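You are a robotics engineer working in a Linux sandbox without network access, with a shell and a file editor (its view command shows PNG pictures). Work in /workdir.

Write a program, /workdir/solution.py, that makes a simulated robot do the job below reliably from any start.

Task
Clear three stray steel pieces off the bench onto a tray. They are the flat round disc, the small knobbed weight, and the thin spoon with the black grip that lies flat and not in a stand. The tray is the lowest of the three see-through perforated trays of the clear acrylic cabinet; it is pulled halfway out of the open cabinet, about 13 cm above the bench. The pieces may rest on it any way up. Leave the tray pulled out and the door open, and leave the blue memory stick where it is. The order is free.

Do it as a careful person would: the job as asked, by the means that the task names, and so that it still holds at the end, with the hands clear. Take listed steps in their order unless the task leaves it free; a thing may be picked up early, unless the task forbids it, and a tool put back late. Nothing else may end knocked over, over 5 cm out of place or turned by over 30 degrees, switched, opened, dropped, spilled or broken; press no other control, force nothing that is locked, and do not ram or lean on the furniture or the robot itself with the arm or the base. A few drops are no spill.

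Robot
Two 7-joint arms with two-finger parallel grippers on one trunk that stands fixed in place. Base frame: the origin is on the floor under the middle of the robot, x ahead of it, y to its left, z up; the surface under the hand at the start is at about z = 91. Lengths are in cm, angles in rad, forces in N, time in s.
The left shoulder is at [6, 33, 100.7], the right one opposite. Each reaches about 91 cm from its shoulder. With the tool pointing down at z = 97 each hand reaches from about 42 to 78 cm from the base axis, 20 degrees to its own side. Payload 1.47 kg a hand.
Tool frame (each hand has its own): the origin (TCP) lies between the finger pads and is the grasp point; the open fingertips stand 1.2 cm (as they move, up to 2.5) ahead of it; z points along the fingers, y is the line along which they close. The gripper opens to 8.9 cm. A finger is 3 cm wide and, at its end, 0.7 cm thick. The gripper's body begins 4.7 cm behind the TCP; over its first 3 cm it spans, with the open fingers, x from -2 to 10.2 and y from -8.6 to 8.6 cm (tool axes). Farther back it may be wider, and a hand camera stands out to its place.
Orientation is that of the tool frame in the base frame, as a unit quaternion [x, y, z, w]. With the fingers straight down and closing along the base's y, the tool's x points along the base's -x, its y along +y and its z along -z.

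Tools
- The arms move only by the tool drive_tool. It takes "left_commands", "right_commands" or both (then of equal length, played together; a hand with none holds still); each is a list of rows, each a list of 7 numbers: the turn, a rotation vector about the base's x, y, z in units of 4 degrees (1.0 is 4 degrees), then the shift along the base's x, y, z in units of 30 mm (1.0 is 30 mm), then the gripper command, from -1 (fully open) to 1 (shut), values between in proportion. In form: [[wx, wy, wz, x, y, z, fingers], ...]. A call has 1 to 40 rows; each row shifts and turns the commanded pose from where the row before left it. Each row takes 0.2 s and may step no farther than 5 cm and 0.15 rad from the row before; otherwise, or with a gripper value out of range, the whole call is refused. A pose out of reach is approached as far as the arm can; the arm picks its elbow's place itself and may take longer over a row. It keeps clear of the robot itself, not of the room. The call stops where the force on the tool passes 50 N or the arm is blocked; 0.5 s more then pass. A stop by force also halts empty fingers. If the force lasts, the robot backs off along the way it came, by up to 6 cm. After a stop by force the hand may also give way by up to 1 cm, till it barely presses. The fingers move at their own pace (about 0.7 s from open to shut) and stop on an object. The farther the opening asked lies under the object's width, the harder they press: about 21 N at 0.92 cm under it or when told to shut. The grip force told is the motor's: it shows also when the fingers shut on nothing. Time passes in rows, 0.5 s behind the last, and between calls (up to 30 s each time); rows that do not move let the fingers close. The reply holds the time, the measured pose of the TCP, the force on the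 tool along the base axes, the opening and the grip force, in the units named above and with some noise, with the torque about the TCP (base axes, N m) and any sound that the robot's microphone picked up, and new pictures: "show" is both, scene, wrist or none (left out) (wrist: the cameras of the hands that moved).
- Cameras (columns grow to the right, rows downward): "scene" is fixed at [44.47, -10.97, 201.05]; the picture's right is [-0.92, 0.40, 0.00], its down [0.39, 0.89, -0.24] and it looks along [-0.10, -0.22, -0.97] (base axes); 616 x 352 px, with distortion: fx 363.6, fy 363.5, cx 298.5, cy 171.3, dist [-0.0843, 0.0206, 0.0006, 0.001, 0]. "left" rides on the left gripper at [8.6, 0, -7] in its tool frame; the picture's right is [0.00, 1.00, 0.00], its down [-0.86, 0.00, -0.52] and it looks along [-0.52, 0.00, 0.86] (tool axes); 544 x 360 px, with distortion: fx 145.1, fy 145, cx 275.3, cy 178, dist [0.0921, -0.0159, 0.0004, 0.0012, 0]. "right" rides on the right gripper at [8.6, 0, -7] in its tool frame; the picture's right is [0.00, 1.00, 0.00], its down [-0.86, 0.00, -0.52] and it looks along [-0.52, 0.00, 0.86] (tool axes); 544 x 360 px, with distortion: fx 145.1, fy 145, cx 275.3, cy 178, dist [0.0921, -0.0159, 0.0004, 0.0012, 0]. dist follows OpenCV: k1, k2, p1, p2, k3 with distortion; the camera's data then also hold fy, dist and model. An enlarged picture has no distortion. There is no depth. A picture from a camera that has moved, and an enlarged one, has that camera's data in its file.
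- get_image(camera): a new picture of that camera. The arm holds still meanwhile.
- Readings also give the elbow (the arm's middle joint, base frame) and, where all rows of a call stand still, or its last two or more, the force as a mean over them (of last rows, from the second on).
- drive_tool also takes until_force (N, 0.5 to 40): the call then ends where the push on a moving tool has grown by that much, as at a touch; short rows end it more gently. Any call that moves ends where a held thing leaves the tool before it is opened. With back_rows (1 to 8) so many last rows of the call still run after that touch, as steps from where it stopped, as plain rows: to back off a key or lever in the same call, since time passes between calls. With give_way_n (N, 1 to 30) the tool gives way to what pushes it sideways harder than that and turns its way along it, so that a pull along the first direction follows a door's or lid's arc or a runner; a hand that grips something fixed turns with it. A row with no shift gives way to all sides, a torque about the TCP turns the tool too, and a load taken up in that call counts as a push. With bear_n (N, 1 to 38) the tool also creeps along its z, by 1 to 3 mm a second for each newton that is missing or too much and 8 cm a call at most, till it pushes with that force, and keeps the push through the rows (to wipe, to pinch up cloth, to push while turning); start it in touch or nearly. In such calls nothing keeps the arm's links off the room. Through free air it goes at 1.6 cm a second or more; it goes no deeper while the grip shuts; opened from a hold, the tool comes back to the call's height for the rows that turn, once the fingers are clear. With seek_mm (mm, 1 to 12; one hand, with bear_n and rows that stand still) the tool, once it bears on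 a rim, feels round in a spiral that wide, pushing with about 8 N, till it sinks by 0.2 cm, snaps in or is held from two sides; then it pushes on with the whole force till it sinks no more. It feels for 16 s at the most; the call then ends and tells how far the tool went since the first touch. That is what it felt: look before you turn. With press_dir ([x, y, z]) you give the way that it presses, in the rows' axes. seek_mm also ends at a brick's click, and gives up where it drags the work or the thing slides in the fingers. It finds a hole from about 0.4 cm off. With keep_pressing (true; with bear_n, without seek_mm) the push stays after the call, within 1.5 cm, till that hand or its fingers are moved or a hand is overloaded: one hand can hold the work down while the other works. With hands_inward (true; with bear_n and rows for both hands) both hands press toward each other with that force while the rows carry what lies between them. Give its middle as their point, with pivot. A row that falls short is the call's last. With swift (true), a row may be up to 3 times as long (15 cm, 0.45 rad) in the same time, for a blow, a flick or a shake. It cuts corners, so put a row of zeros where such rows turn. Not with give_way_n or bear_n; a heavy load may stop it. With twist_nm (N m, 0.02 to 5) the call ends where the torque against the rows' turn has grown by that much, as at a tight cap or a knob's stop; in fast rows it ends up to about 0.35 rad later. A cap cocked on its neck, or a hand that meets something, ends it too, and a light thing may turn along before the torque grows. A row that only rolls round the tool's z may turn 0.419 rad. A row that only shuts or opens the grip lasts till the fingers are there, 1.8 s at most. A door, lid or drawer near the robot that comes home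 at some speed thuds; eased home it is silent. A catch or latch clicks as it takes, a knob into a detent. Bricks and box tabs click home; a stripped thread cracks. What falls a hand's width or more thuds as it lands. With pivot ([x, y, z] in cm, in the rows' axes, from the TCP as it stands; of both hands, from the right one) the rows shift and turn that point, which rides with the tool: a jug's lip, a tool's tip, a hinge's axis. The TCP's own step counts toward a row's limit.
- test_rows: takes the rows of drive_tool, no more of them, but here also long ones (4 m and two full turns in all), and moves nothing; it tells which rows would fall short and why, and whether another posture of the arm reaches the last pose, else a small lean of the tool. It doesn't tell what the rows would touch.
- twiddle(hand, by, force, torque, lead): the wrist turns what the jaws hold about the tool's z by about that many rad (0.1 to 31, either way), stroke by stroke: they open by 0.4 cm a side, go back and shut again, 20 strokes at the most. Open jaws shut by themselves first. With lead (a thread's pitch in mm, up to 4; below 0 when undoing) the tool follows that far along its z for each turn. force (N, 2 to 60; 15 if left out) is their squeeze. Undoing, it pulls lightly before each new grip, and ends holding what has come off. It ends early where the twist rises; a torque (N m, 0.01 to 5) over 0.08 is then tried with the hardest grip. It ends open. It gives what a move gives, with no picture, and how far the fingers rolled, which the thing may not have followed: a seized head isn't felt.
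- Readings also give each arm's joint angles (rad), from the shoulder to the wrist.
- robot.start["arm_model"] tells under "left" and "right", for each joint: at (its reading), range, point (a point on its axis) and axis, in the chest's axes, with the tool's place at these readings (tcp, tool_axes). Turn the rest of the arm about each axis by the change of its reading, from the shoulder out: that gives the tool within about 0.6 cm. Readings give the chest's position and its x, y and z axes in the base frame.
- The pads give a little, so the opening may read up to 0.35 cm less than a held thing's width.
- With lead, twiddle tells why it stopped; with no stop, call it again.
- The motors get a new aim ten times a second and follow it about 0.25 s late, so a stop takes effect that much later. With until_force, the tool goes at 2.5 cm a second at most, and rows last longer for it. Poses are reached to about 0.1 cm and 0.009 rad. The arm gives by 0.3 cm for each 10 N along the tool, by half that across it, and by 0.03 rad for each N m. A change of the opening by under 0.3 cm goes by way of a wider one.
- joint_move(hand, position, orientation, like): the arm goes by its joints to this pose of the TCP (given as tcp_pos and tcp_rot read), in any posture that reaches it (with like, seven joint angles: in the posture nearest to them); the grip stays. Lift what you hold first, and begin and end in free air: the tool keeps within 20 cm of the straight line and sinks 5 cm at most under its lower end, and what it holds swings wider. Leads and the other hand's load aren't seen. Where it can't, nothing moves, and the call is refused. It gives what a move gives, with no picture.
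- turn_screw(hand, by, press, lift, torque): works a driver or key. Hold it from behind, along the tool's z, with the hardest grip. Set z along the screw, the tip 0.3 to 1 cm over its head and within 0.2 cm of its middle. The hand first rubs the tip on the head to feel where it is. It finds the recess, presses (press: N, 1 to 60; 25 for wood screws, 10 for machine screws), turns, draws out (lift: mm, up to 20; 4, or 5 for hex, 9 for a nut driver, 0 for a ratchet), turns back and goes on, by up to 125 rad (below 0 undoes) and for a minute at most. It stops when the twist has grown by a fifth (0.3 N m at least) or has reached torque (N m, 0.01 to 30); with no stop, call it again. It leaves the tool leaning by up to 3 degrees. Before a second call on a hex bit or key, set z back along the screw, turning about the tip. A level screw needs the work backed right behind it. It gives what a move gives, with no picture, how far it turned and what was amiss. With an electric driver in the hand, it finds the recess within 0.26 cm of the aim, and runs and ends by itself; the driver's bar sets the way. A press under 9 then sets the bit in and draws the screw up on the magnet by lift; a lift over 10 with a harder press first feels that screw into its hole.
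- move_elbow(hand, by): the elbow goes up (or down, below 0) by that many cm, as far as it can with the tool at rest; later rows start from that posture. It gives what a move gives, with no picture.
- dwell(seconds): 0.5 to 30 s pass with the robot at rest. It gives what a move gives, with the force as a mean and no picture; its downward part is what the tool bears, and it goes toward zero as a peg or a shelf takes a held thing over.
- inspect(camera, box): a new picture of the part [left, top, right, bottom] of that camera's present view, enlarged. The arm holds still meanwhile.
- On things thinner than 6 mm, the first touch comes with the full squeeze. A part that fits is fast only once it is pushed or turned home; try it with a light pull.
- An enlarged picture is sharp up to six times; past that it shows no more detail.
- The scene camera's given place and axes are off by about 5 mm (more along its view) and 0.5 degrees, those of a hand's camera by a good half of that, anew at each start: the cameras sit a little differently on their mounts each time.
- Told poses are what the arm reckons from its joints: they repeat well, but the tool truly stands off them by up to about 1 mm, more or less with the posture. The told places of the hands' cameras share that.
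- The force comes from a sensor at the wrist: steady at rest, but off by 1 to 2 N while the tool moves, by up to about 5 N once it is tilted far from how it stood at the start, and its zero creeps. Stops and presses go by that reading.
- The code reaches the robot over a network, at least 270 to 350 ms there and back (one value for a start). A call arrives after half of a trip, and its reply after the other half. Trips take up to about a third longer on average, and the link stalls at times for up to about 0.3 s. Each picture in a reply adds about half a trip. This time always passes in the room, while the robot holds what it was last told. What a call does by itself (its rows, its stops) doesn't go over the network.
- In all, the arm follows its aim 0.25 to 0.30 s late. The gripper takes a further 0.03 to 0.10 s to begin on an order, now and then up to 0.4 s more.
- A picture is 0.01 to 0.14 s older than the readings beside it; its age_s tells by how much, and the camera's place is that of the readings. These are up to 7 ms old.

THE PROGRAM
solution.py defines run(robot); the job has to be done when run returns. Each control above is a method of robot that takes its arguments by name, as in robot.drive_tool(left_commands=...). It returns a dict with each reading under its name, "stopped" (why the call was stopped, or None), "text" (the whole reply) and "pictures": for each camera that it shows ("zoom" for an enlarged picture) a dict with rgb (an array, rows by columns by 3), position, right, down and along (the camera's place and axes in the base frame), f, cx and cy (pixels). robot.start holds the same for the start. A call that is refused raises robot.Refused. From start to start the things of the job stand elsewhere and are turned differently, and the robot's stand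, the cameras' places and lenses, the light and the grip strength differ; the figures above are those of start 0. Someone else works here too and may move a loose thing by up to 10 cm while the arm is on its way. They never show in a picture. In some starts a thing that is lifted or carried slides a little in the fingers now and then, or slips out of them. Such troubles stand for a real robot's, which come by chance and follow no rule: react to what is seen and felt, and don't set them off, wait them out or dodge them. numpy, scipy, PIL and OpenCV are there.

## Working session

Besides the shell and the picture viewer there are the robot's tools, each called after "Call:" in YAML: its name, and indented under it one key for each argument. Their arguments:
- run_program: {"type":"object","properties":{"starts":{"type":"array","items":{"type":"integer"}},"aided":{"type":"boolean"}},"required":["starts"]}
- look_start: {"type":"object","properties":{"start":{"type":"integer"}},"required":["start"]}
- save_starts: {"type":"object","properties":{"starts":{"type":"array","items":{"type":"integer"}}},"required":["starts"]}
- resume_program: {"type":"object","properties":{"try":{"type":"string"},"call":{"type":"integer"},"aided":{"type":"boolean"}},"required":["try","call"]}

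Start 0 reads:
t: 0.0
left_tcp_pos: [32.0, -2.06, 123.29]
left_tcp_rot: [-0.001, 1.0, 0.0, 0.001]
left_ft_force: [0.0, 0.0, 0.0]
left_moment: [0.0, 0.0, 0.0]
left_gripper_width: 8.88
left_grip_force: 0.1
left_joint angles: [0.674, 0.023, 0.267, 1.23, -0.007, 1.888, -2.203]
left_elbow: [9.59, 28.3, 129.9]
right_tcp_pos: [34.91, -41.34, 127.4]
right_tcp_rot: [0.0, 1.0, 0.0, 0.001]
right_ft_force: [0.0, 0.0, 0.0]
right_moment: [0.0, 0.0, 0.0]
right_gripper_width: 8.88
right_grip_force: 0.1
right_joint angles: [-1.257, -0.459, 0.559, 1.445, 0.272, 2.077, 2.531]
right_elbow: [5.9, -23.61, 128.89]
chest position: [-0.01, -0.02, 100.7]
chest axes: [[1.0, 0.0002, 0.0], [-0.0002, 1.0, 0.0], [0.0, 0.0, 1.0]]
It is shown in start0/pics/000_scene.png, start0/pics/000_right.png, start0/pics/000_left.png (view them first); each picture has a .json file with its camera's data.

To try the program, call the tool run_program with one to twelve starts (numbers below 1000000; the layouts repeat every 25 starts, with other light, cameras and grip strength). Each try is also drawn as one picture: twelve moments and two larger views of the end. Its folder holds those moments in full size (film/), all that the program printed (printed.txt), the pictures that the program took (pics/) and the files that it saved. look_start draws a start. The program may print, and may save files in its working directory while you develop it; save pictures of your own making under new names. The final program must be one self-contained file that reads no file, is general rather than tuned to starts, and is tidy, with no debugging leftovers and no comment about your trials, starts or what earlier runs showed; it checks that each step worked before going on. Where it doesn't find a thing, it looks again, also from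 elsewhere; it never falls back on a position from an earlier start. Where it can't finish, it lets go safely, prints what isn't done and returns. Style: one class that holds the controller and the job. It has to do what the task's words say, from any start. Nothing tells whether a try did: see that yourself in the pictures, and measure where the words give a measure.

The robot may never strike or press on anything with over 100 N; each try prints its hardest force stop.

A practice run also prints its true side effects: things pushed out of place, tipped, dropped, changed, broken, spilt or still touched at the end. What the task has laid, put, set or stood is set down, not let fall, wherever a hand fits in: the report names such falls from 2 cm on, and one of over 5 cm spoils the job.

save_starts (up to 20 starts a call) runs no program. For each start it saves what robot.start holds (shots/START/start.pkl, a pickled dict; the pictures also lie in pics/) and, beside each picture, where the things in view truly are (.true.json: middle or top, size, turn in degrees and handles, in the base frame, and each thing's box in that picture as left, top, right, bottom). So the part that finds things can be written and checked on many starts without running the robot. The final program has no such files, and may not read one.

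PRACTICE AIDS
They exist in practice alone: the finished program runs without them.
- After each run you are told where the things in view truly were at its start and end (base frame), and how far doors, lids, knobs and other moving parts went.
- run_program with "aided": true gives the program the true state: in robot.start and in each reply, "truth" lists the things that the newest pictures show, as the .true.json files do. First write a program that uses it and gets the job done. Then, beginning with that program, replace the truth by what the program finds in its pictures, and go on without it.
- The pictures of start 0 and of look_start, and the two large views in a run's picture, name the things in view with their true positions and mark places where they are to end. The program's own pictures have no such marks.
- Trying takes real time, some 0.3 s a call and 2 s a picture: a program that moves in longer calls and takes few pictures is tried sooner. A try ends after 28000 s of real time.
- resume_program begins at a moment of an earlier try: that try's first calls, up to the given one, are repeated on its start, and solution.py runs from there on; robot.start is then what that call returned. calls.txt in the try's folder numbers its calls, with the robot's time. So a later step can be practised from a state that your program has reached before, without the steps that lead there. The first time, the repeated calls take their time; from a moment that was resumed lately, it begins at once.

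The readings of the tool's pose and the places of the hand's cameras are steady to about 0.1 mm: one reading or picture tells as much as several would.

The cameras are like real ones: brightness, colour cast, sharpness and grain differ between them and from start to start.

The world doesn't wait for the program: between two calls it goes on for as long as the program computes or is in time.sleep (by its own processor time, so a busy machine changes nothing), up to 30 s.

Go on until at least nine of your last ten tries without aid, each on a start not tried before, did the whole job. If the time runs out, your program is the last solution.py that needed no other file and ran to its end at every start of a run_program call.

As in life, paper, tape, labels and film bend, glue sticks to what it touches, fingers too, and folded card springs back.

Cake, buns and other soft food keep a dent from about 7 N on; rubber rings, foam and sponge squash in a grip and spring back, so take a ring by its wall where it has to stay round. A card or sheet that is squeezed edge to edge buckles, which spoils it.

```bash
cd /workdir; ls -laR . | head -50; cat start0/pics/*.json; nproc; python3 -V
```

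```text
.:
total 16
drwxr-xr-x  4 agent agent 4096 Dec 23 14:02 .
drwxr-xr-x 22 root  root  4096 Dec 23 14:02 ..
drwxr-xr-x  2 agent agent 4096 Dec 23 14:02 pics
drwxr-xr-x  3 agent agent 4096 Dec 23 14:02 start0

./pics:
total 8
drwxr-xr-x 2 agent agent 4096 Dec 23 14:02 .
drwxr-xr-x 4 agent agent 4096 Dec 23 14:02 ..

./start0:
total 12
drwxr-xr-x 3 agent agent 4096 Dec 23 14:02 .
drwxr-xr-x 4 agent agent 4096 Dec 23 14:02 ..
drwxr-xr-x 2 agent agent 4096 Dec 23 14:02 pics

./start0/pics:
total 800
drwxr-xr-x 2 agent agent   4096 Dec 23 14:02 .
drwxr-xr-x 3 agent agent   4096 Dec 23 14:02 ..
-rw-r--r-- 1 agent agent    273 Jan  1  1970 000_left.json
-rw-r--r-- 1 agent agent 248765 Jan  1  1970 000_left.png
-rw-r--r-- 1 agent agent    272 Jan  1  1970 000_right.json
-rw-r--r-- 1 agent agent 267928 Jan  1  1970 000_right.png
-rw-r--r-- 1 agent agent    273 Jan  1  1970 000_scene.json
-rw-r--r-- 1 agent agent 276576 Jan  1  1970 000_scene.png
{"position": [23.36, -2.07, 130.28], "right": [-0.0003, 1.0, -0.0009], "down": [0.8551, 0.0007, 0.5185], "along": [0.5185, -0.0006, -0.8551], "f": 145.1, "cx": 275.3, "cy": 178.0, "fy": 145.0, "dist": [0.0921, -0.0159, 0.0004, 0.0012, 0], "model": "radial", "age_s": 0.032}{"position": [26.31, -41.4, 134.45], "right": [0.0005, 1.0, -0.0004], "down": [0.8553, -0.0003, 0.5181], "along": [0.5181, -0.0006, -0.8553], "f": 145.1, "cx": 275.3, "cy": 178.0, "fy": 145.0, "dist": [0.0921, -0.0159, 0.0004, 0.0012, 0], "model": "radial", "age_s": 0.04}{"position": [44.47, -10.97, 201.05], "right": [-0.9166, 0.3998, 0.0], "down": [0.388, 0.8897, -0.2407], "along": [-0.0962, -0.2206, -0.9706], "f": 363.6, "cx": 298.5, "cy": 171.3, "fy": 363.5, "dist": [-0.0843, 0.0206, 0.0006, 0.001, 0], "model": "radial", "age_s": 0.076}2
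Python 3.13.15
```

View /workdir/start0/pics/000_scene.png

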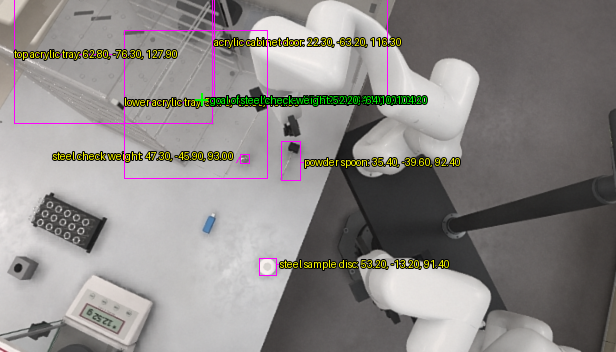

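View /workdir/start0/pics/000_right.png

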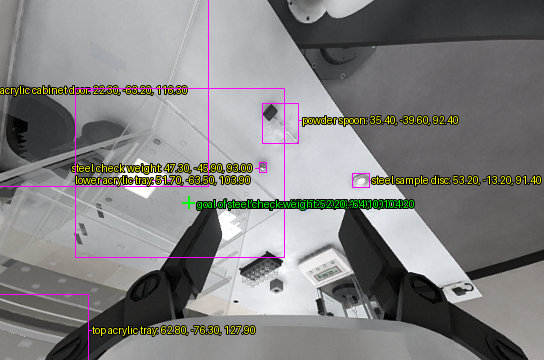

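View /workdir/start0/pics/000_left.png

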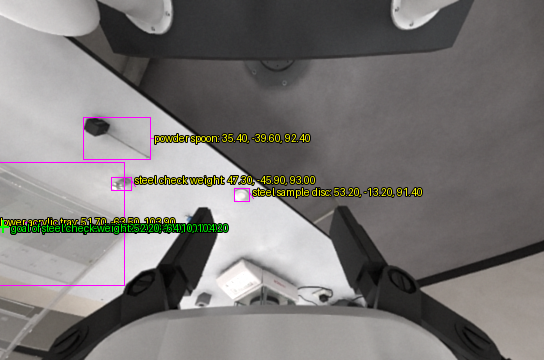

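Call:
save_starts:
  starts: [0,1,2,3,4,5,6,7,8,9,10,11,12,13,14,15,16,17,18,19]

```text
shots/0: start.pkl, pics/000_scene.true.json, pics/000_right.true.json, pics/000_left.true.json
shots/1: start.pkl, pics/000_scene.true.json, pics/000_right.true.json, pics/000_left.true.json
shots/2: start.pkl, pics/000_scene.true.json, pics/000_right.true.json, pics/000_left.true.json
shots/3: start.pkl, pics/000_scene.true.json, pics/000_right.true.json, pics/000_left.true.json
shots/4: start.pkl, pics/000_scene.true.json, pics/000_right.true.json, pics/000_left.true.json
shots/5: start.pkl, pics/000_scene.true.json, pics/000_right.true.json, pics/000_left.true.json
shots/6: start.pkl, pics/000_scene.true.json, pics/000_right.true.json, pics/000_left.true.json
shots/7: start.pkl, pics/000_scene.true.json, pics/000_right.true.json, pics/000_left.true.json
shots/8: start.pkl, pics/000_scene.true.json, pics/000_right.true.json, pics/000_left.true.json
shots/9: start.pkl, pics/000_scene.true.json, pics/000_right.true.json, pics/000_left.true.json
shots/10: start.pkl, pics/000_scene.true.json, pics/000_right.true.json, pics/000_left.true.json
shots/11: start.pkl, pics/000_scene.true.json, pics/000_right.true.json, pics/000_left.true.json
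shots/12: start.pkl, pics/000_scene.true.json, pics/000_right.true.json, pics/000_left.true.json
shots/13: start.pkl, pics/000_scene.true.json, pics/000_right.true.json, pics/000_left.true.json
shots/14: start.pkl, pics/000_scene.true.json, pics/000_right.true.json, pics/000_left.true.json
shots/15: start.pkl, pics/000_scene.true.json, pics/000_right.true.json, pics/000_left.true.json
shots/16: start.pkl, pics/000_scene.true.json, pics/000_right.true.json, pics/000_left.true.json
shots/17: start.pkl, pics/000_scene.true.json, pics/000_right.true.json, pics/000_left.true.json
shots/18: start.pkl, pics/000_scene.true.json, pics/000_right.true.json, pics/000_left.true.json
shots/19: start.pkl, pics/000_scene.true.json, pics/000_right.true.json, pics/000_left.true.json
```

```bash
cd /workdir; ls -R shots | head -30; ls pics | head; cat shots/0/pics/*scene*.true.json
```

```text
shots:
0
1
10
11
12
13
14
15
16
17
18
19
2
3
4
5
6
7
8
9

shots/0:
pics
start.pkl

shots/0/pics:
000_left.json
000_left.png
000_left.true.json
{"time_s": 0.0, "things": [{"name": "powder spoon", "centre": [35.4, -39.6, 92.4], "size": [2.8, 3.2, 12.4], "yaw": 46.0, "tilt": 90, "foot_top_z": [91.0, 93.8], "box": [281, 141, 300, 180]}, {"name": "lower acrylic shelf", "top": [52.2, -64.1, 104.2], "size": [32.0, 31.0], "yaw": -139.0}, {"name": "steel sample disc", "centre": [53.2, -13.2, 91.4], "size": [5.0, 5.0, 0.8], "yaw": 144.0, "tilt": 0, "foot_top_z": [91.0, 91.8], "box": [259, 258, 276, 275]}, {"name": "steel check weight", "centre": [47.3, -45.9, 93.0], "size": [2.2, 2.2, 4.0], "yaw": -137.0, "tilt": 0, "foot_top_z": [91.0, 95.0], "box": [240, 154, 249, 163]}, {"name": "acrylic cabinet door", "centre": [22.3, -63.2, 116.3], "handles": [[7.7, -53.2, 117.2]], "moves": "turns", "axis": [0.0, 0.0, 1.0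], "pivot": [37.0, -75.2, 91.0], "now": 100.0, "shut_open": [0.0, 100.0], "box": [214, -19, 387, 98]}, {"name": "lower acrylic tray", "centre": [51.7, -63.5, 103.9], "handles": [[41.1, -51.3, 103.1]], "moves": "slides", "axis": [-0.66, 0.75, 0.0], "now": 17.0, "shut_open": [0.0, 17.0], "box": [124, 30, 267, 178]}, {"name": "top acrylic tray", "centre": [62.8, -76.3, 127.9], "handles": [[52.3, -64.2, 127.1]], "moves": "slides", "axis": [-0.66, 0.75, 0.0], "now": 0.0, "shut_open": [0.0, 17.0], "box": [14, -18, 212, 123]}]}
```

Call:
save_starts:
  starts: [20,21,22,23,24,25,26,27,28,29,30,31,32,33,34,35,36,37,38,39]

```text
shots/20: start.pkl, pics/000_scene.true.json, pics/000_right.true.json, pics/000_left.true.json
shots/21: start.pkl, pics/000_scene.true.json, pics/000_right.true.json, pics/000_left.true.json
shots/22: start.pkl, pics/000_scene.true.json, pics/000_right.true.json, pics/000_left.true.json
shots/23: start.pkl, pics/000_scene.true.json, pics/000_right.true.json, pics/000_left.true.json
shots/24: start.pkl, pics/000_scene.true.json, pics/000_right.true.json, pics/000_left.true.json
shots/25: start.pkl, pics/000_scene.true.json, pics/000_right.true.json, pics/000_left.true.json
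shots/26: start.pkl, pics/000_scene.true.json, pics/000_right.true.json, pics/000_left.true.json
shots/27: start.pkl, pics/000_scene.true.json, pics/000_right.true.json, pics/000_left.true.json
shots/28: start.pkl, pics/000_scene.true.json, pics/000_right.true.json, pics/000_left.true.json
shots/29: start.pkl, pics/000_scene.true.json, pics/000_right.true.json, pics/000_left.true.json
shots/30: start.pkl, pics/000_scene.true.json, pics/000_right.true.json, pics/000_left.true.json
shots/31: start.pkl, pics/000_scene.true.json, pics/000_right.true.json, pics/000_left.true.json
shots/32: start.pkl, pics/000_scene.true.json, pics/000_right.true.json, pics/000_left.true.json
shots/33: start.pkl, pics/000_scene.true.json, pics/000_right.true.json, pics/000_left.true.json
shots/34: start.pkl, pics/000_scene.true.json, pics/000_right.true.json, pics/000_left.true.json
shots/35: start.pkl, pics/000_scene.true.json, pics/000_right.true.json, pics/000_left.true.json
shots/36: start.pkl, pics/000_scene.true.json, pics/000_right.true.json, pics/000_left.true.json
shots/37: start.pkl, pics/000_scene.true.json, pics/000_right.true.json, pics/000_left.true.json
shots/38: start.pkl, pics/000_scene.true.json, pics/000_right.true.json, pics/000_left.true.json
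shots/39: start.pkl, pics/000_scene.true.json, pics/000_right.true.json, pics/000_left.true.json
```

```bash
cd /workdir; cat > dump.py <<'E'
import json,pickle,glob,sys
import numpy as np
def truth(s):
    T={}
    for f in glob.glob(f'shots/{s}/pics/*.true.json'):
        for t in json.load(open(f))['things']: T[t['name']]=t
    return T
if __name__=='__main__':
  d=pickle.load(open('shots/0/start.pkl','rb'))
  for k,v in d.items():
    if k=='pictures':
        for c,p in v.items(): print(c,{a:(b if a!='rgb' else b.shape) for a,b in p.items()})
    else: print(k,v)
  for s in range(40):
    T=truth(s); d=pickle.load(open(f'shots/{s}/start.pkl','rb'))
    print('---',s,d['left_tcp_pos'],d['right_tcp_pos'],d['pictures']['scene']['position'],d['chest position'])
    for n,t in sorted(T.items()):
        print('  ',n,{k:v for k,v in t.items() if k not in('name','box','moves','shut_open','foot_top_z')})
E
python3 dump.py | cut -c1-3000 | head -120
```

```text
stopped None
text t: 0.0
left_tcp_pos: [32.0, -2.06, 123.29]
left_tcp_rot: [-0.001, 1.0, 0.0, 0.001]
left_ft_force: [0.0, 0.0, 0.0]
left_moment: [0.0, 0.0, 0.0]
left_gripper_width: 8.88
left_grip_force: 0.1
left_joint angles: [0.674, 0.023, 0.267, 1.23, -0.007, 1.888, -2.203]
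left_elbow: [9.59, 28.3, 129.9]
right_tcp_pos: [34.91, -41.34, 127.4]
right_tcp_rot: [0.0, 1.0, 0.0, 0.001]
right_ft_force: [0.0, 0.0, 0.0]
right_moment: [0.0, 0.0, 0.0]
right_gripper_width: 8.88
right_grip_force: 0.1
right_joint angles: [-1.257, -0.459, 0.559, 1.445, 0.272, 2.077, 2.531]
right_elbow: [5.9, -23.61, 128.89]
chest position: [-0.01, -0.02, 100.7]
chest axes: [[1.0, 0.0002, 0.0], [-0.0002, 1.0, 0.0], [0.0, 0.0, 1.0]]
t 0.0
left_tcp_pos [32.0, -2.06, 123.29]
left_tcp_rot [-0.001, 1.0, 0.0, 0.001]
left_ft_force [0.0, 0.0, 0.0]
left_moment [0.0, 0.0, 0.0]
left_gripper_width 8.88
left_grip_force 0.1
left_joint angles [0.674, 0.023, 0.267, 1.23, -0.007, 1.888, -2.203]
left_elbow [9.59, 28.3, 129.9]
right_tcp_pos [34.91, -41.34, 127.4]
right_tcp_rot [0.0, 1.0, 0.0, 0.001]
right_ft_force [0.0, 0.0, 0.0]
right_moment [0.0, 0.0, 0.0]
right_gripper_width 8.88
right_grip_force 0.1
right_joint angles [-1.257, -0.459, 0.559, 1.445, 0.272, 2.077, 2.531]
right_elbow [5.9, -23.61, 128.89]
chest position [-0.01, -0.02, 100.7]
chest axes [[1.0, 0.0002, 0.0], [-0.0002, 1.0, 0.0], [0.0, 0.0, 1.0]]
scene {'position': array([ 44.47, -10.97, 201.05]), 'right': array([-0.9166,  0.3998,  0.    ]), 'down': array([ 0.388 ,  0.8897, -0.2407]), 'along': array([-0.0962, -0.2206, -0.9706]), 'f': 363.6, 'cx': 298.5, 'cy': 171.3, 'fy': 363.5, 'dist': array([-0.0843,  0.0206,  0.0006,  0.001 ,  0.    ]), 'model': 'radial', 'age_s': 0.076, 'rgb': (352, 616, 3)}
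right {'position': array([ 26.31, -41.4 , 134.45]), 'right': array([ 5.e-04,  1.e+00, -4.e-04]), 'down': array([ 8.553e-01, -3.000e-04,  5.181e-01]), 'along': array([ 5.181e-01, -6.000e-04, -8.553e-01]), 'f': 145.1, 'cx': 275.3, 'cy': 178.0, 'fy': 145.0, 'dist': array([ 0.0921, -0.0159,  0.0004,  0.0012,  0.    ]), 'model': 'radial', 'age_s': 0.04, 'rgb': (360, 544, 3)}
left {'position': array([ 23.36,  -2.07, 130.28]), 'right': array([-3.e-04,  1.e+00, -9.e-04]), 'down': array([8.551e-01, 7.000e-04, 5.185e-01]), 'along': array([ 5.185e-01, -6.000e-04, -8.551e-01]), 'f': 145.1, 'cx': 275.3, 'cy': 178.0, 'fy': 145.0, 'dist': array([ 0.0921, -0.0159,  0.0004,  0.0012,  0.    ]), 'model': 'radial', 'age_s': 0.032, 'rgb': (360, 544, 3)}
arm_model {'left': {'at': [0.6737, 0.02339, 0.26634, 1.22976, -0.00698, 1.88827, -2.20278], 'range': [[-3.05433, 3.05433], [-2.02458, 2.05949], [-3.05433, 3.05433], [-0.05236, 3.15905], [-3.05433, 3.05433], [-1.65806, 3.10669], [-3.05433, 3.05433]], 'point': [[6.0, 33.0, 0.0], [6.0, 33.0, 0.0], [6.54, 32.57, 29.29], [9.63, 28.33, 29.17], [27.47, 4.09, 47.26], [27.47, 4.09, 47.26], [31.97, -2.04, 37.57]], 'axis': [[0.0, 0.0, -1.0], [0.6239, 0.7815, 0.0], [-0.0183, 0.0146, -0.9997], [0.8076, 0.5897, -0.0062], [-0.5616, 0.7658, -0.3132], [0.8063, 0.5915, 0.0005], [-0.001, 0.0005, 1.0]], 'slides': [False, False, False, False, False, False, False], 'tcp': [31.99, -2.05, 22.59], 'tool_axes': [[-1.0, -0.0009, -0.001], [-0.0009, 1.0, -0.0005], [0.001, -0.0005, -1.0]]}, 'right': {'at': [-1.25629, -0.45902, 0.55885, 1.44531, 0.27279, 2.07642, 2.53125], 'range': [[-3.05433, 3.05433], [-2.02458, 2.05949], [-3.05433, 3.05433], [-0.05236, 3.15905], [-3.05433, 3.05433], [-1.65806, 3.10669], [-3.05433, 3.05433]], 'point': [[6.0, -33.0, 0.0], [6.0, -33.0, 0.0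], [1.98, -20.65, 26.27], [5.86, -23.59, 28.24], [28.63, -36.99, 51.38], [28.63, -36.99, 51.38], [34.87, -41.34, 41.68]], 'axis': [[0.0, 0.0, 1.0], [0.9509, 0.3094, 0.0], [-0.1371, 0.4214, 0.8965], [0.6592, 0.7143, -0.2349], [0.7164, -0.5016, 0.4849], [0.5732, 0.8194, 0.0007], [0.001, 0.0002, -1.0]], 'slides': [False, False, False, False, False, False, False], 'tcp': [34.88, -41.34, 26.7], 'tool_axes': [[-1.0, 0.0001, -0.001], [0.0001, 1.0, 0.0002], [0.001, 0.0002, -1.0]]}}
--- 0 [32.0, -2.06, 123.29] [34.91, -41.34, 127.4] [ 44.47 -10.97 201.05] [-0.01, -0.02, 100.7]
   acrylic cabinet door {'centre': [22.3, -63.2, 116.3], 'handles': [[7.7, -53.2, 117.2]], 'axis': [0.0, 0.0, 1.0], 'pivot': [37.0, -75.2, 91.0], 'now': 100.0}
   lower acrylic shelf {'top': [52.2, -64.1, 104.2], 'size': [32.0, 31.0], 'yaw': -139.0}
   lower acrylic tray {'centre': [51.7, -63.5, 103.9], 'handles': [[41.1, -51.3, 103.1]], 'axis': [-0.66, 0.75, 0.0], 'now': 17.0}
   powder spoon {'centre': [35.4, -39.6, 92.4], 'size': [2.8, 3.2, 12.4], 'yaw': 46.0, 'tilt': 90}
   steel check weight {'centre': [47.3, -45.9, 93.0], 'size': [2.2, 2.2, 4.0], 'yaw': -137.0, 'tilt': 0}
   steel sample disc {'centre': [53.2, -13.2, 91.4], 'size': [5.0, 5.0, 0.8], 'yaw': 144.0, 'tilt': 0}
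   top acrylic tray {'centre': [62.8, -76.3, 127.9], 'handles': [[52.3, -64.2, 127.1]], 'axis': [-0.66, 0.75, 0.0], 'now': 0.0}
--- 1 [33.94, 19.49, 127.32] [29.94, -11.36, 128.96] [ 81.41  -2.92 200.82] [0.0, 0.0, 100.71]
   acrylic cabinet door {'centre': [65.5, -23.9, 116.3], 'handles': [[48.1, -27.2, 117.2]], 'axis': [0.0, 0.0, 1.0], 'pivot': [84.3, -22.1, 91.0], 'now': 100.0}
   lower acrylic shelf {'top': [87.2, -3.4, 104.2], 'size': [32.0, 31.0], 'yaw': -94.0}
   powder spoon {'centre': [58.0, 2.0, 92.4], 'size': [2.8, 3.2, 12.4], 'yaw': 91.0, 'tilt': 90}
   steel check weight {'centre': [68.4, 0.9, 93.0], 'size': [2.2, 2.2, 4.0], 'yaw': -132.0, 'tilt': 0}
   steel sample disc {'centre': [49.9, 16.6, 91.4], 'size': [5.0, 5.0, 0.8], 'yaw': 96.0, 'tilt': 0}
--- 2 [34.53, 18.47, 127.37] [28.84, -13.94, 127.75] [ 36.91  14.74 231.93] [0.02, -0.0, 100.69]
   acrylic cabinet door {'centre': [60.5, -28.9, 116.3], 'handles': [[43.1, -32.2, 117.2]], 'axis': [0.0, 0.0, 1.0], 'pivot': [79.3, -27.1, 91.0], 'now': 100.0}
   lower acrylic shelf {'top': [82.2, -8.4, 104.2], 'size': [32.0, 31.0], 'yaw': -94.0}
   powder spoon {'centre': [53.0, -3.0, 92.4], 'size': [2.8, 3.2, 12.4], 'yaw': 91.0, 'tilt': 90}
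   steel check weight {'centre': [66.4, 2.9, 93.0], 'size': [2.2, 2.2, 4.0], 'yaw': 102.0, 'tilt': 0}
   steel sample disc {'centre': [50.7, 10.0, 91.4], 'size': [5.0, 5.0, 0.8], 'yaw': 53.0, 'tilt': 0}
--- 3 [31.48, -6.07, 120.23] [29.23, -39.51, 124.9] [ 79.24 -21.12 202.37] [0.01, 0.0, 100.7]
   acrylic cabinet door {'centre': [22.3, -70.3, 116.3], 'handles': [[7.7, -60.3, 117.2]], 'axis': [0.0, 0.0, 1.0], 'pivot': [37.0, -82.3, 91.0], 'now': 100.0}
   lower acrylic shelf {'top': [52.2, -71.2, 104.2], 'size': [32.0, 31.0], 'yaw': -139.0}
   lower acrylic tray {'centre': [51.7, -70.6, 103.9], 'handles': [[41.1, -58.4, 103.1]], 'axis': [-0.66, 0.75, 0.0], 'now': 17.0}
   powder spoon {'centre': [35.3, -46.7, 92.4], 'size': [2.8, 3.2, 12.4], 'yaw': 46.0, 'tilt': 90}
   steel check weight {'centre': [62.2, -47.1, 93.0], 'size': [2.2, 2.2, 4.0], 'yaw': 1.0, 'tilt': 0}
   steel sample disc {'centre': [73.3, -23.9, 91.4], 'size': [5.0, 5.0, 0.8], 'yaw': -179.0, 'tilt': 0}
--- 4 [34.81, 17.95, 122.33] [37.72, -10.55, 120.21] [ 72.68  18.93 200.54] [-0.01, -0.01, 100.68]
   acrylic cabinet door {'centre': [65.5, -23.9, 116.3], 'handles': [[48.1, -27.2, 117.2]], 'axis': [0.0, 0.0, 1.0], 'pivot': [84.3, -22.1, 91.0], 'now': 100.0}
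   lower acrylic shelf {'top': [87.2, -3.4, 104.2], 'size': [32.0, 31.0], 'yaw': -94.0}
   powder spoon {'centre': [58.0, 2.0, 92.4], 'size': [2.8, 3.2, 12.4], 'yaw': 91.0, 'tilt': 90}
   steel check weight {'centre': [68.8, 4.8, 93.0], 'size': [2.2, 2.2, 4.0], 'yaw': -73.0, 'tilt': 0}
   steel sample disc {'centre': [58.0, 26.6, 91.4], 'size': [5.0, 5.0, 0.8], 'yaw': -139.0, 'tilt': 0}
--- 5 [27.75, 16.02, 130.76] [30.65, -9.32, 126.65] [ 69.87  14.79 206.41] [-0.0, 0.01, 100.7]
   acrylic cabinet door {'centre': [65.5, -23.9, 116.3], 'handles': [[48.1, -27.2, 117.2]], 'axis': [0.0, 0.0, 1.0], 'pivot': [84.3, -22.1, 91.0], 'now': 100.0}
   lower acrylic shelf {'top': [87.2, -3.4, 104.2], 'size': [32.0, 31.0], 'yaw': -94.0}
   powder spoon {'centre': [58.0, 2.0, 92.4], 'size': [2.8, 3.2, 12.4], 'yaw': 91.0, 'tilt': 90}
   steel check weight {'centre': [53.2, 25.8, 93.0], 'size': [2.2, 2.2, 4.0], 'yaw': 111.0, 'tilt': 0}
   steel sample disc {'centre': [64.7, 36.1, 91.4], 'size': [5.0, 5.0, 0.8], 'yaw': -148.0, 'tilt': 0}
--- 6 [34.76, 18.0, 120.22] [28.05, -15.53, 130.54] [ 50.6  -12.54 200.26] [-0.01, 0.0, 100.7]
   acrylic cabinet door {'centre': [65.5, -28.9, 116.3], 'handles': [[48.1, -32.2, 117.2]], 'axis': [0.0, 0.0, 1.0], 'pivot': [84.3, -27.1, 91.0], 'now': 100.0}
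   lower acrylic shelf {'top': [87.2, -8.4, 104.2], 'size': [32.0, 31.0], 'yaw': -94.0}
   powder spoon {'centre': [58.0, -3.0, 92.4], 'size': [2.8, 3.2, 12.4], 'yaw': 91.0, 'tilt': 90}
   steel check weight {'centre': [73.4, -2.3, 93.0], 'size': [2.2, 2.2, 4.0], 'yaw': 173.0, 'tilt': 0}
   steel sample disc {'centre': [69.6, 15.1, 91.4], 'size': [5.0, 5.0, 0.8], 'yaw': -20.0, 'tilt': 0}
--- 7 [28.16, 15.14, 127.75] [37.87, -10.08, 120.21] [ 58.55  31.55 201.72] [-0.01, 0.01, 100.69]
   acrylic cabinet door {'centre': [65.5, -23.9, 116.3], 'handles': [[48.1, -27.2, 117.2]], 'axis': [0.0, 0.0, 1.0], 'pivot': [84.3, -22.1, 91.0], 'now': 100.0}
   lower acrylic shelf {'top': [87.2, -3.4, 104.2], 'size': [32.0, 31.0], 'yaw': -94.0}
   powder spoon {'centre': [58.0, 2.0, 92.4], 'size': [2.8, 3.2, 12.4], 'yaw': 91.0, 'tilt': 90}
   steel check weight {'centre': [49.6, 31.7, 93.0], 'size': [2.2, 2.2, 4.0], 'yaw': 13.0, 'tilt': 0}
   steel sample disc {'centre': [65.6, 32.1, 91.4], 'size': [5.0, 5.0, 0.8], 'yaw': 156.0, 'tilt': 0}
--- 8 [35.9, 15.64, 122.52] [35.98, -15.35, 124.83] [ 85.34  25.82 194.58] [0.0, -0.0, 100.7]
   acrylic cabinet door {'centre': [60.5, -28.9, 116.3], 'handles': [[43.1, -32.2, 117.2]], 'axis': [0.0, 0.0, 1.0], 'pivot': [79.3, -27.1, 91.0], 'now': 100.0}
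   lower acrylic shelf {'top': [82.2, -8.4, 104.2], 'size': [32.0, 31.0], 'yaw': -94.0}
   powder spoon {'centre': [53.0, -3.0, 92.4], 'size': [2.8, 3.2, 12.4], 'yaw': 91.0, 'tilt': 90}
   steel check weight {'centre': [44.3, 23.0, 93.0], 'size': [2.2, 2.2, 4.0], 'yaw': -4.0, 'tilt': 0}
   steel sample disc {'centre': [61.2, 13.4, 91.4], 'size': [5.0, 5.0, 0.8], 'yaw': 106.0, 'tilt': 0}
--- 9 [37.85, 10.14, 120.21] [35.46, -16.67, 120.2] [ 59.7  -10.96 201.18] [-0.0, -0.0, 100.69]
   acrylic cabinet door {'centre': [45.5, -38.9, 116.3], 'handles': [[28.1, -42.2, 117.2]], 'axis': [0.0, 0.0, 1.0], 'pivot': [64.3, -37.1, 91.0], 'now': 100.0}
   blue memory stick {'centre': [53.0, 12.8, 91.5], 'size': [6.3, 2.2, 1.1], 'yaw': -90.0, 'tilt': 0}
   lower acrylic shelf {'top': [67.2, -18.4, 104.2], 'size': [32.0, 31.0], 'yaw': -94.0}
   lower acrylic tray {'centre': [66.4, -18.4, 103.9], 'handles': [[50.4, -17.2, 103.1]], 'axis': [-1.0, 0.07, 0.0], 'now': 17.0}
   powder spoon {'centre': [38.0, -13.0, 92.4], 'size': [2.8, 3.2, 12.4], 'yaw': 91.0, 'tilt': 90}
   steel check weight {'centre': [36.7, 14.1, 93.0], 'size': [2.2, 2.2, 4.0], 'yaw': -149.0, 'tilt': 0}
   steel sample disc {'centre': [53.0, 3.9, 91.4], 'size': [5.0, 5.0, 0.8], 'yaw': 106.0, 'tilt': 0}
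--- 10 [30.67, 9.12, 128.42] [25.09, -19.97, 132.27] [ 28.34 -11.96 202.73] [0.0, -0.02, 100.69]
   acrylic cabinet door {'centre': [40.5, -43.9, 116.3], 'handles': [[23.1, -47.2, 117.2]], 'axis': [0.0, 0.0, 1.0], 'pivot': [59.3, -42.1, 91.0], 'now': 100.0}
   blue memory stick {'centre': [48.0, 7.8, 91.5], 'size': [6.3, 2.2, 1.1], 'yaw': -90.0, 'tilt': 0}
   lower acrylic shelf {'top': [62.2, -23.4, 104.2], 'size': [32.0, 31.0], 'yaw': -94.0}
   powder spoon {'centre': [33.0, -18.0, 92.4], 'size': [2.8, 3.2, 12.4], 'yaw': 91.0, 'tilt': 90}
   steel check weight {'centre': [22.8, 16.5, 93.0], 'size': [2.2, 2.2, 4.0], 'yaw': -128.0, 'tilt': 0}
   steel sample disc {'centre': [51.5, 0.0, 91.4], 'size': [5.0, 5.0, 0.8], 'yaw': 112.0, 'tilt': 0}
--- 11 [38.13, 8.91, 120.2] [29.62, -25.63, 125.12] [ 49.32  -1.44 199.97] [0.01, 0.02, 100.7]
   acrylic cabinet door {'centre': [50.5, -43.9, 116.3], 'handles': [[33.1, -47.2, 117.2]], 'axis': [0.0, 0.0, 1.0], 'pivot': [69.3, -42.1, 91.0], 'now': 100.0}
   blue memory stick {'centre': [58.0, 7.8, 91.5], 'size': [6.3, 2.2, 1.1], 'yaw': -90.0, 'tilt': 0}
   lower acrylic shelf {'top': [72.2, -23.4, 104.2], 'size': [32.0, 31.0], 'yaw': -94.0}
   powder spoon {'centre': [43.0, -18.0, 92.4], 'size': [2.8, 3.2, 12.4], 'yaw': 91.0, 'tilt': 90}
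```

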